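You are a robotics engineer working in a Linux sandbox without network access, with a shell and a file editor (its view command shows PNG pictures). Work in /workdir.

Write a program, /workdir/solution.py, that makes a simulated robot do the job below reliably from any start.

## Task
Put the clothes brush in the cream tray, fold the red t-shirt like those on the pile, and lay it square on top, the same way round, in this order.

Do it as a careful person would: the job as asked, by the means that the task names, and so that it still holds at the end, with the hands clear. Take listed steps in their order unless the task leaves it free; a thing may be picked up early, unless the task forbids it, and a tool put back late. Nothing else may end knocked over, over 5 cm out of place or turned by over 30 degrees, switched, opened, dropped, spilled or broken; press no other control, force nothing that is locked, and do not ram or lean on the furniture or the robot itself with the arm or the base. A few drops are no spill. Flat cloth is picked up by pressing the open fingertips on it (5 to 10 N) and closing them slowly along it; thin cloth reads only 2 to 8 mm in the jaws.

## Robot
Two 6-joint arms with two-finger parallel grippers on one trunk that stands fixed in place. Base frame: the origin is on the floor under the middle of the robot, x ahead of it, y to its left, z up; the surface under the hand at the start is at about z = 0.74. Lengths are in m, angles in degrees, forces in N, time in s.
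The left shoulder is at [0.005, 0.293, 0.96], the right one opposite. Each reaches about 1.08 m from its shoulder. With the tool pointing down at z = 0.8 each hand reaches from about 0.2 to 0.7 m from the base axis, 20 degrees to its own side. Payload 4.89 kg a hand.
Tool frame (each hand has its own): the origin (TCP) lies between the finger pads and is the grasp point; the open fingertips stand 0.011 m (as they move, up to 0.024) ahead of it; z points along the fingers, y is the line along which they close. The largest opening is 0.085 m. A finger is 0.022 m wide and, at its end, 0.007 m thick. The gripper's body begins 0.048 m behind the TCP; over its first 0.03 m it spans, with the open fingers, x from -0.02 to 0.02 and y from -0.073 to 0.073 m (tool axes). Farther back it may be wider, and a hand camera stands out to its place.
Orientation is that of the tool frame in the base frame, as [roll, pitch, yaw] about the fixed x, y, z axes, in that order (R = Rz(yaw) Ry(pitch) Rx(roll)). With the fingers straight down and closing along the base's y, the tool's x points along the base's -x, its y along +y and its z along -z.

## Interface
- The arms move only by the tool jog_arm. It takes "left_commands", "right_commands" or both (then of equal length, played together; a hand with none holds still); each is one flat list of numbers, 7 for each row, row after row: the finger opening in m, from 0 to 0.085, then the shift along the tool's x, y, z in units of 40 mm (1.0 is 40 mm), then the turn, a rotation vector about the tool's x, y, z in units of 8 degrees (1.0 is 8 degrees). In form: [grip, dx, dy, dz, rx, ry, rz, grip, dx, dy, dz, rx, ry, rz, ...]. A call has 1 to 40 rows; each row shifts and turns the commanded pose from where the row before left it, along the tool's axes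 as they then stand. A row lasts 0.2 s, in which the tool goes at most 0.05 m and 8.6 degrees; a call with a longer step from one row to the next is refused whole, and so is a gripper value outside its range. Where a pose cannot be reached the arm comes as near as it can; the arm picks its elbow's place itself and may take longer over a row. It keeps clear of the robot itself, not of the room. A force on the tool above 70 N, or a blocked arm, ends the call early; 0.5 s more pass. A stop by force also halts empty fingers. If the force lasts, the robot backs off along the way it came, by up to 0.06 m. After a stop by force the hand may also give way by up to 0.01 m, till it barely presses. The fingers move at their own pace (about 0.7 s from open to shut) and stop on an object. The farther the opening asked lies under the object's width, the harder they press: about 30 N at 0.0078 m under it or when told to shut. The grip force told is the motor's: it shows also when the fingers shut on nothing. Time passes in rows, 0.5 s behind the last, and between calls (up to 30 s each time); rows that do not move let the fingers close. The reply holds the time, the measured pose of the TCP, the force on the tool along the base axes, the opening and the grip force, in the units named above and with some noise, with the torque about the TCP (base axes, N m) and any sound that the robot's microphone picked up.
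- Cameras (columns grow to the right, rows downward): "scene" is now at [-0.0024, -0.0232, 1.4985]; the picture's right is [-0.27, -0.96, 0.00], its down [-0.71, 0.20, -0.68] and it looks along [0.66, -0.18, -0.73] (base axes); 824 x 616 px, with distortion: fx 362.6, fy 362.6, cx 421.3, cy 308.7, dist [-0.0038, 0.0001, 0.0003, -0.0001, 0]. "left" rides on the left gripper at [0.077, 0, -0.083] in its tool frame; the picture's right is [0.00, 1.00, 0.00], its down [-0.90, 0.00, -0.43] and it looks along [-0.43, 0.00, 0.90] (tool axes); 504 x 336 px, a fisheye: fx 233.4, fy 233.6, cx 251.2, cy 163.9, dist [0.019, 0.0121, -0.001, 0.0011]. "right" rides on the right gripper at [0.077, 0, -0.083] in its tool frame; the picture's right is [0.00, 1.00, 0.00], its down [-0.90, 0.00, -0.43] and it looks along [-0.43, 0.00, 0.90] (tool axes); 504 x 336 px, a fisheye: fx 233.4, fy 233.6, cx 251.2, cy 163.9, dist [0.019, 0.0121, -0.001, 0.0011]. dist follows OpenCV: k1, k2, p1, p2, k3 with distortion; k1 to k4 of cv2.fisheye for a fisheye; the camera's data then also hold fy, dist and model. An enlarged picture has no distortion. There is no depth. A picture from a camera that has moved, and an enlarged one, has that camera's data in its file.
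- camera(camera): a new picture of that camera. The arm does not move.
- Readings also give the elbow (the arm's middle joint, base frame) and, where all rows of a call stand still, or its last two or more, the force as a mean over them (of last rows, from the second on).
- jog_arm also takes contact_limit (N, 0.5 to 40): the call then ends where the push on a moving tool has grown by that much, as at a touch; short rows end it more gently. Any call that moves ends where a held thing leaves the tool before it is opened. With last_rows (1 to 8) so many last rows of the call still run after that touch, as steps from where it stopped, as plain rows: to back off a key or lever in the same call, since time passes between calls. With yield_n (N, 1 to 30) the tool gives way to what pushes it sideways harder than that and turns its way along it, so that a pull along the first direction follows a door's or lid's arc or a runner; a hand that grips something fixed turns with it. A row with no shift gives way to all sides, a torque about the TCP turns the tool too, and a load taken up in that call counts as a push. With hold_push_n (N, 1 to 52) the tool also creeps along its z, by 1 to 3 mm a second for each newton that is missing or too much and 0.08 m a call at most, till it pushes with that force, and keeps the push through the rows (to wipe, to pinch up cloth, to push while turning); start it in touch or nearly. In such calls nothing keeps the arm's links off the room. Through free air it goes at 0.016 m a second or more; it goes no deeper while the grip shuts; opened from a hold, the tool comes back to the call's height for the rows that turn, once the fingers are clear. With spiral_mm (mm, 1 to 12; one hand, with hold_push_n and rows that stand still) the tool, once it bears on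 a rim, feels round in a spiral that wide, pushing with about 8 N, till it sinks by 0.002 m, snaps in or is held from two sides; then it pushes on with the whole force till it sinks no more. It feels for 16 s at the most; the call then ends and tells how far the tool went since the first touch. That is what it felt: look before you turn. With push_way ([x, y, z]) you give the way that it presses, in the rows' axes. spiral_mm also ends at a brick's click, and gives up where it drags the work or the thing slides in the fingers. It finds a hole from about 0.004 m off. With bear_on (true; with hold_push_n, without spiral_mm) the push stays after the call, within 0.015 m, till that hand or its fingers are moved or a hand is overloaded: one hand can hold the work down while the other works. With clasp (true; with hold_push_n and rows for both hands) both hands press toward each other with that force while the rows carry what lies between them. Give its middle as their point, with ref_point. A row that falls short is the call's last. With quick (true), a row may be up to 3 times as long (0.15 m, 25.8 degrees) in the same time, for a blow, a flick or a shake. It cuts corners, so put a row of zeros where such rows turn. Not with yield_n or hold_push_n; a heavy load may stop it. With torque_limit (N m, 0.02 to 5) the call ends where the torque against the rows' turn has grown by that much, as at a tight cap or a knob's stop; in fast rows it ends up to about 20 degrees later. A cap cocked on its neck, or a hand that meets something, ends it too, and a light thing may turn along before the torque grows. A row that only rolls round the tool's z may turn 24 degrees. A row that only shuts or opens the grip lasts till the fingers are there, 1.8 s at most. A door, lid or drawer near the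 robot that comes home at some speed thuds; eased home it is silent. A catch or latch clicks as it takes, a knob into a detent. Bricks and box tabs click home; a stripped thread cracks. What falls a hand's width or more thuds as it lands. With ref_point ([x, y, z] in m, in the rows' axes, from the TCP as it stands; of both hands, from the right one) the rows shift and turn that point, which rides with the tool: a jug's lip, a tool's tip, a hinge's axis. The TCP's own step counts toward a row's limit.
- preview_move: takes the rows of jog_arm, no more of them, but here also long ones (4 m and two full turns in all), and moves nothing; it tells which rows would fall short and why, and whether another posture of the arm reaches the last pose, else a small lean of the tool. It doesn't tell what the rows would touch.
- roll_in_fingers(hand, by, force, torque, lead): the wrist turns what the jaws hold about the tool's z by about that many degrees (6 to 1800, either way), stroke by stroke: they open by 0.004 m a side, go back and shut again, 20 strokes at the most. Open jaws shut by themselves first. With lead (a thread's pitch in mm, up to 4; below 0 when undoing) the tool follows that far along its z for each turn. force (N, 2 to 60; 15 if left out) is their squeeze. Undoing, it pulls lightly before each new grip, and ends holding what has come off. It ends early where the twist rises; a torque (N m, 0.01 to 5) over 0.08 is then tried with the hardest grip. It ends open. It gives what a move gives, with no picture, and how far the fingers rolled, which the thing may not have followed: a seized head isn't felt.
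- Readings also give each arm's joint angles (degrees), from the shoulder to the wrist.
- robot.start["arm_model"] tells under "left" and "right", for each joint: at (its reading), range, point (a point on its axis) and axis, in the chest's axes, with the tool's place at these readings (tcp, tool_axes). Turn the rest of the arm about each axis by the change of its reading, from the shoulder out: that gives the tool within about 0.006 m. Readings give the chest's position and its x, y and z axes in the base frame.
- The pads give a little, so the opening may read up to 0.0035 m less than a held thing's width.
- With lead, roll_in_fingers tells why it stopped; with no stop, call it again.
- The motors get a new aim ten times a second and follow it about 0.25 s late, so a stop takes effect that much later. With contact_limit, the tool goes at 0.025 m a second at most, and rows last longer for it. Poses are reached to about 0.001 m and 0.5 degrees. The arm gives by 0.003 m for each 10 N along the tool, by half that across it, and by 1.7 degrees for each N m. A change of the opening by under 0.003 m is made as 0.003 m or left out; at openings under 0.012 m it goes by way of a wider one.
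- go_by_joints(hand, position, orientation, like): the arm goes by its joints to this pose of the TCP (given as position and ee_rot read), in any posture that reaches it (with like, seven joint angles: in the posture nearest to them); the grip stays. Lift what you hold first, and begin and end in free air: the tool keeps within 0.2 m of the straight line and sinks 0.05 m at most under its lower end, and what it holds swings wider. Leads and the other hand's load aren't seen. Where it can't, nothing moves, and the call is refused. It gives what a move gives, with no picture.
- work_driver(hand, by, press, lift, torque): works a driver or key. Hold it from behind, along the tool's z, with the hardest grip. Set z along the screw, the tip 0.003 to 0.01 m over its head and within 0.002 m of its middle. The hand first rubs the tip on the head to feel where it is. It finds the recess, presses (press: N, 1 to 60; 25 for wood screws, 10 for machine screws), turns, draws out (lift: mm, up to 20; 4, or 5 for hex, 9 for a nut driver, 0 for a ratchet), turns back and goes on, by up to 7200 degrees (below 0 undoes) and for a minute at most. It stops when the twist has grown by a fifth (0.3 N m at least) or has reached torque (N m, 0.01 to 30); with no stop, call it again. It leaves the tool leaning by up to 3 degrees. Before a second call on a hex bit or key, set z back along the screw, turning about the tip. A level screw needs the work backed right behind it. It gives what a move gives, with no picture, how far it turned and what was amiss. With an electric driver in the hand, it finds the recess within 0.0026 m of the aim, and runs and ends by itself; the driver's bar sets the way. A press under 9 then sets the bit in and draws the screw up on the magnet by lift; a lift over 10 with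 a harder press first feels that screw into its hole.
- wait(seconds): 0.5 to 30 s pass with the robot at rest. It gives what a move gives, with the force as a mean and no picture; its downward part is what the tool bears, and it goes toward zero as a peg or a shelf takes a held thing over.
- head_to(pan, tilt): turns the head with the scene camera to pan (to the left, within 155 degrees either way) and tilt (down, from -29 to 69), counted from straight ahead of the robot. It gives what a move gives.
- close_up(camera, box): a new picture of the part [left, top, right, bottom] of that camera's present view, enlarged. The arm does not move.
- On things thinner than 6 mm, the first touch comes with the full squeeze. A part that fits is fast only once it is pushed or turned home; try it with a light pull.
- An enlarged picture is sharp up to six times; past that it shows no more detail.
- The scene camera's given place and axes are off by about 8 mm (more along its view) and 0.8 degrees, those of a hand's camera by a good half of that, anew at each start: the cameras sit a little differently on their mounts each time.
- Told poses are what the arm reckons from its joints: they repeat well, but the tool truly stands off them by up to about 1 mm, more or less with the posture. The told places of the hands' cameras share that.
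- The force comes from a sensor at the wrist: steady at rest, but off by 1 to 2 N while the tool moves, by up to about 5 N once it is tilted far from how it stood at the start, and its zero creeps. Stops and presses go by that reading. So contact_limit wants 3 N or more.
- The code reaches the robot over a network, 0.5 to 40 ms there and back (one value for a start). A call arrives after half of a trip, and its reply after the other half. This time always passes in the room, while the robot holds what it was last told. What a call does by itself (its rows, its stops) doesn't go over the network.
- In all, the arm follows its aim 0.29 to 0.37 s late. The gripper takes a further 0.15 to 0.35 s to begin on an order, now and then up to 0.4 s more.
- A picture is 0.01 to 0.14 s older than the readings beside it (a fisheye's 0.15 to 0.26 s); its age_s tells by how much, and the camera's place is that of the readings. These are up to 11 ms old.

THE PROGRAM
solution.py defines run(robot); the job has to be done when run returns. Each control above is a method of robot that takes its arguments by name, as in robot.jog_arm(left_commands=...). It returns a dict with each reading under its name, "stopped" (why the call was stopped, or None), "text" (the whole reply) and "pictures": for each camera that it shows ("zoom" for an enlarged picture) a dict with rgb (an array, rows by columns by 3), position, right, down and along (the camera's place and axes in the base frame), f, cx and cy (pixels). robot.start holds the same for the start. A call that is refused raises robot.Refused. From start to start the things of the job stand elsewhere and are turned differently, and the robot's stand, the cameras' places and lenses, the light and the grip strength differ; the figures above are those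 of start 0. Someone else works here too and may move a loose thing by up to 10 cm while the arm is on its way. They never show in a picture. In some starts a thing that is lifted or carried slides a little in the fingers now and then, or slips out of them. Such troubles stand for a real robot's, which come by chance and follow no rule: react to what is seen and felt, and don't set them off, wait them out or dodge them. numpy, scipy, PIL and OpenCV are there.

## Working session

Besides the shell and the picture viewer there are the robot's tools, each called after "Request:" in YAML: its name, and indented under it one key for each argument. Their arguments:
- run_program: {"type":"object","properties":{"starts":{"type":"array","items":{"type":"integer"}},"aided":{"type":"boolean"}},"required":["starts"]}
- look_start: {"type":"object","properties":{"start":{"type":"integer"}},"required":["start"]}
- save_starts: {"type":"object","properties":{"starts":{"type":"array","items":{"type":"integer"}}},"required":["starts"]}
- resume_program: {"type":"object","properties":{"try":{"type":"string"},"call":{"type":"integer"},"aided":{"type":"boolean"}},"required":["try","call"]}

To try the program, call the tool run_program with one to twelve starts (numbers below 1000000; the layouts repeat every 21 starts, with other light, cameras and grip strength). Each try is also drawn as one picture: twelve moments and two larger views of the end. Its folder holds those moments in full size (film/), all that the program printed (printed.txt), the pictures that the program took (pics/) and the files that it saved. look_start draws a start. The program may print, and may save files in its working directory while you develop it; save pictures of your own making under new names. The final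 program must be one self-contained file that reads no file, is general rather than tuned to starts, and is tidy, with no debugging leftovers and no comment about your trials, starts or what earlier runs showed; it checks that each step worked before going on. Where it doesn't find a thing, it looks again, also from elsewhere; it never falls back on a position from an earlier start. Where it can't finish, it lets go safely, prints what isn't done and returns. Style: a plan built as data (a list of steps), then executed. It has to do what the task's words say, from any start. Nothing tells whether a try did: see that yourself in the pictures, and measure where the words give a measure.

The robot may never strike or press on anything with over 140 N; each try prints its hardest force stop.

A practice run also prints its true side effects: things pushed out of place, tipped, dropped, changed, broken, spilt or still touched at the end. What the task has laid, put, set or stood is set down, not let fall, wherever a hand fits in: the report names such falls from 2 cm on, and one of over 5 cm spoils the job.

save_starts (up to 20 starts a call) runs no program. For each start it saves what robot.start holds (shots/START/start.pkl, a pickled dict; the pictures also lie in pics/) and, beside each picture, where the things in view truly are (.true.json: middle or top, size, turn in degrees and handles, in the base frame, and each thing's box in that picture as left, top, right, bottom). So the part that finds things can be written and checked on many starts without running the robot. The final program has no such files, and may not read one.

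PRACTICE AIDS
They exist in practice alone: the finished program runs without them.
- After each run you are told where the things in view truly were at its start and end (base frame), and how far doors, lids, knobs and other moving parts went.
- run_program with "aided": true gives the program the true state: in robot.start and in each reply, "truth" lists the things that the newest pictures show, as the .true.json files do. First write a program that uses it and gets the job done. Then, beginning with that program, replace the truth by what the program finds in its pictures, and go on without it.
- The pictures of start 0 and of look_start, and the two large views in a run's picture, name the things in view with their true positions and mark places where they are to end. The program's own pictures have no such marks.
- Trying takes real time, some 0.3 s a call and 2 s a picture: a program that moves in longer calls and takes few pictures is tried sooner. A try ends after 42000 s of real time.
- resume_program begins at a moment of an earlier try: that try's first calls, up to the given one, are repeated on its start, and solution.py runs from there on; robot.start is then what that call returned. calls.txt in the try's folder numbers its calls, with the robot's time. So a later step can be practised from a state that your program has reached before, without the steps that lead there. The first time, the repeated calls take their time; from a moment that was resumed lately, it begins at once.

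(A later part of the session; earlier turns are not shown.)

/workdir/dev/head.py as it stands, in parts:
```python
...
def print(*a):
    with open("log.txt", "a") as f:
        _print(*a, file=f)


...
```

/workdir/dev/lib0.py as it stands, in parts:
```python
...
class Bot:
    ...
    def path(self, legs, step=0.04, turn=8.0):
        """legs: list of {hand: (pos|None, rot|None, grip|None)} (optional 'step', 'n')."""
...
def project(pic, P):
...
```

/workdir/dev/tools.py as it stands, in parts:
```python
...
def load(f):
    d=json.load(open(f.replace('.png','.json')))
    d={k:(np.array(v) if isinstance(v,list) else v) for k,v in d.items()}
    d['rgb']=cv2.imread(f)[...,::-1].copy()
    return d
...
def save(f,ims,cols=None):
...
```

View /tmp/m.png

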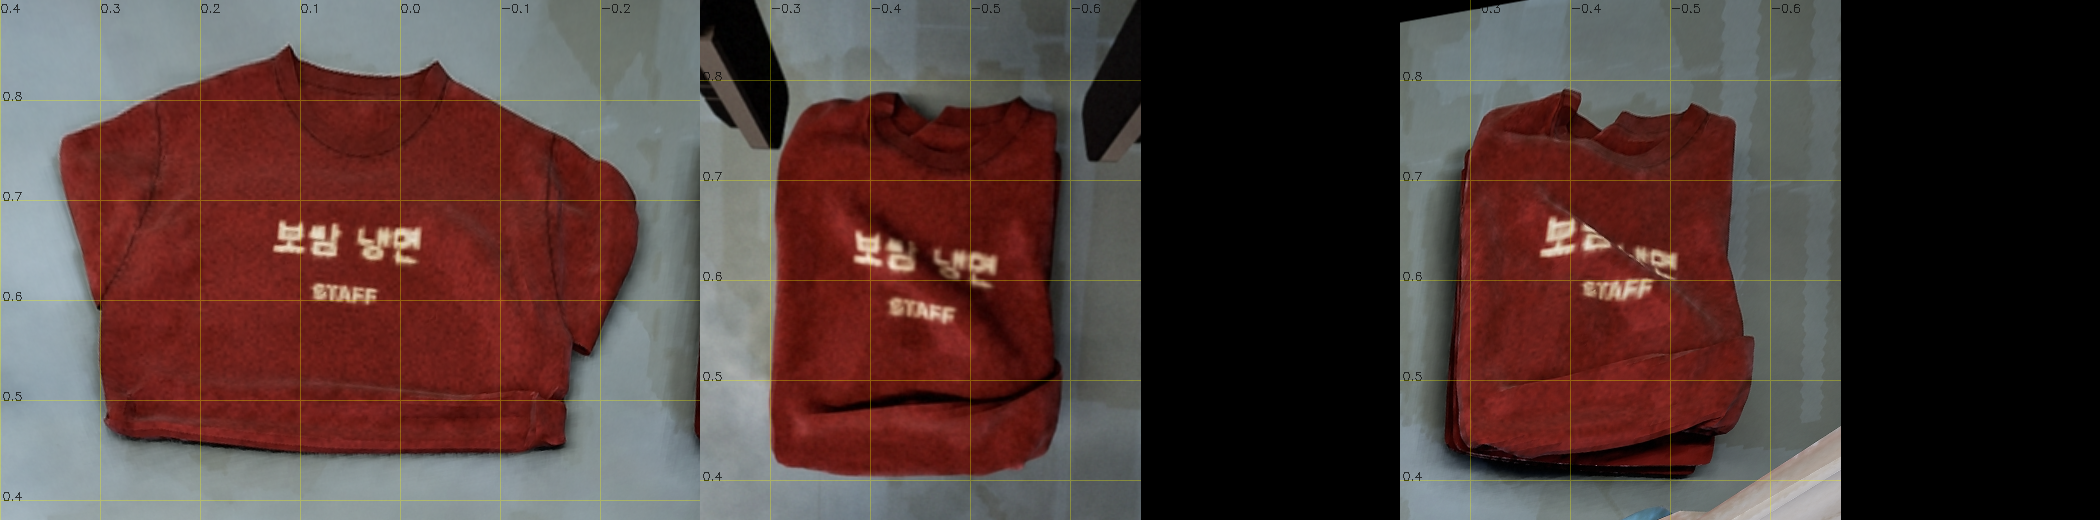

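```bash
cd /workdir
python3 - <<'E'
import sys,pickle,json; sys.path.insert(0,'/workdir/dev')
from tools import *
L=json.load(open('/workdir/dev/layouts.json'))
ims=[]
for i in range(20):
    s=pickle.load(open(f'/workdir/shots/{i}/start.pkl','rb')); p=s['pictures']['scene']
    T={t['name']:t for t in json.load(open(f'/workdir/shots/{i}/pics/000_scene.true.json'))['things']}
    def col(P):
        u=project(p,P).round().astype(int); return np.median(p['rgb'][u[1]-1:u[1]+2,u[0]-1:u[0]+2].reshape(-1,3),0).astype(int).tolist()
    b=T.get('clothes brush'); t=L[str(i)]['tray']
    print(i,'brush',b and col([*b['centre'][:2],0.809]),'tray',col([t[0],t[1],0.745]),'table',col([t[0],t[1]-0.13,0.74]),'pile',col([L[str(i)]['pile'][0]+0.1,L[str(i)]['pile'][1],0.779]))
    if i<10:
      for c in (b['centre'] if b else t,t):
        u=project(p,c).astype(int); ims.append(cv2.resize(p['rgb'][max(0,u[1]-45):u[1]+45,max(0,u[0]-50):u[0]+50],(200,180),interpolation=cv2.INTER_CUBIC))
save('/tmp/m.png',ims,8)
ims=[]
for i in (0,12,7):
    p=pickle.load(open(f'/workdir/shots/{i}/start.pkl','rb'))['pictures']['scene']
    ims.append(cv2.resize(p['rgb'],(560,420),interpolation=cv2.INTER_AREA))
save('/tmp/n.png',ims,3)
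E
```

```text
0 brush [171, 98, 38] tray [229, 203, 160] table [145, 146, 128] pile [13, 6, 3]
1 brush [202, 160, 83] tray [222, 225, 212] table [179, 191, 189] pile [129, 43, 33]
2 brush [105, 56, 18] tray [254, 254, 238] table [199, 212, 211] pile [119, 33, 25]
3 brush [149, 91, 39] tray [240, 235, 216] table [165, 180, 179] pile [122, 37, 29]
4 brush [242, 190, 109] tray [255, 250, 226] table [166, 187, 187] pile [119, 57, 47]
5 brush [126, 74, 30] tray [241, 224, 208] table [172, 180, 182] pile [87, 24, 19]
6 brush [215, 155, 75] tray [253, 247, 230] table [194, 205, 205] pile [121, 52, 45]
7 brush [117, 121, 130] tray [247, 255, 255] table [210, 232, 244] pile [195, 200, 208]
8 brush [218, 145, 67] tray [255, 255, 238] table [203, 205, 198] pile [91, 22, 15]
9 brush [83, 23, 9] tray [244, 226, 202] table [155, 164, 165] pile [99, 29, 22]
10 brush [177, 123, 60] tray [230, 220, 202] table [158, 169, 168] pile [100, 45, 38]
11 brush [208, 142, 77] tray [254, 236, 214] table [186, 191, 188] pile [123, 50, 43]
12 brush [200, 142, 67] tray [240, 230, 204] table [170, 180, 171] pile [67, 13, 7]
13 brush [231, 171, 87] tray [254, 249, 230] table [179, 185, 181] pile [146, 52, 42]
14 brush [110, 28, 18] tray [254, 250, 245] table [209, 218, 220] pile [82, 27, 24]
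15 brush [144, 82, 30] tray [238, 224, 207] table [173, 179, 177] pile [92, 26, 19]
16 brush [101, 30, 20] tray [228, 216, 196] table [153, 165, 163] pile [128, 43, 35]
17 brush [222, 151, 61] tray [255, 255, 248] table [215, 224, 217] pile [146, 46, 35]
18 brush [190, 132, 60] tray [251, 250, 239] table [183, 203, 208] pile [108, 42, 37]
19 brush [100, 58, 31] tray [218, 213, 199] table [152, 167, 173] pile [61, 13, 11]
```

View /tmp/m.png

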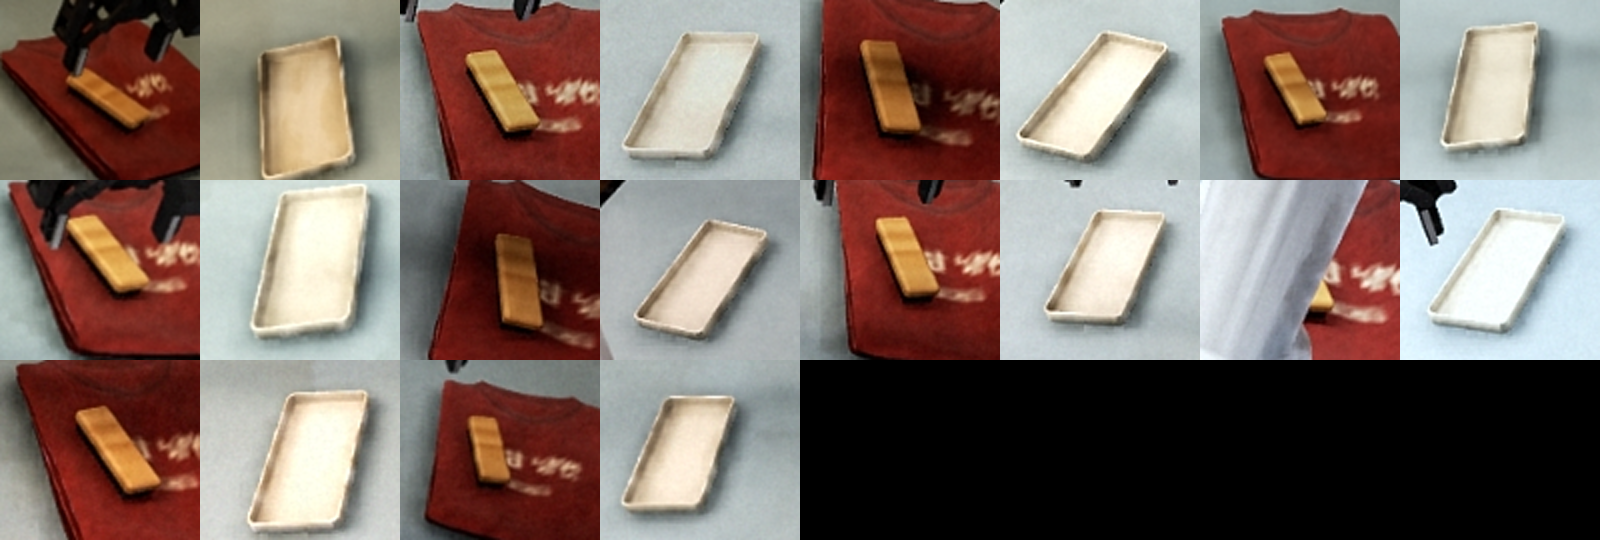

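View /tmp/n.png

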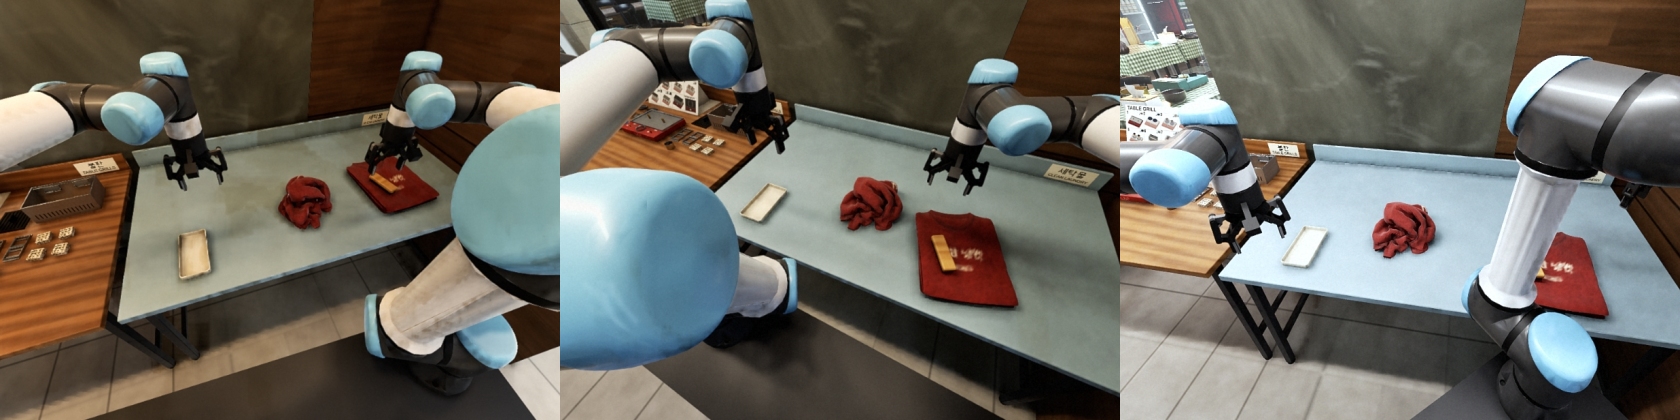

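```bash
cd /workdir
python3 - <<'E'
import sys,pickle,json; sys.path.insert(0,'/workdir/dev')
from tools import *
L=json.load(open('/workdir/dev/layouts.json'))
ims=[]
for i in (0,3,9,16):
    p=pickle.load(open(f'/workdir/shots/{i}/start.pkl','rb'))['pictures']['scene']
    l=L[str(i)]; a=np.radians(l['a']); n=np.array([np.cos(a),np.sin(a)]); t=np.array([-n[1],n[0]])
    V,Z=np.meshgrid(l['v0']-1.5+np.arange(0.3,-0.5,-0.002),np.arange(1.5,0.6,-0.002))
    P=np.dstack([(l['d']+0.82)*n[0]+V*t[0],(l['d']+0.82)*n[1]+V*t[1],Z])
    uv=project(p,P).astype(np.float32); im=cv2.remap(p['rgb'],uv[...,0],uv[...,1],1)
    im=np.clip(255*(im/255.)**0.55,0,255).astype(np.uint8)
    for k in range(0,400,50): cv2.line(im,(k,0),(k,25 if k!=150 else 60),(255,255,0),1)
    ims.append(im)
save('/tmp/m.png',ims)
E
```

```text
(no output)
```

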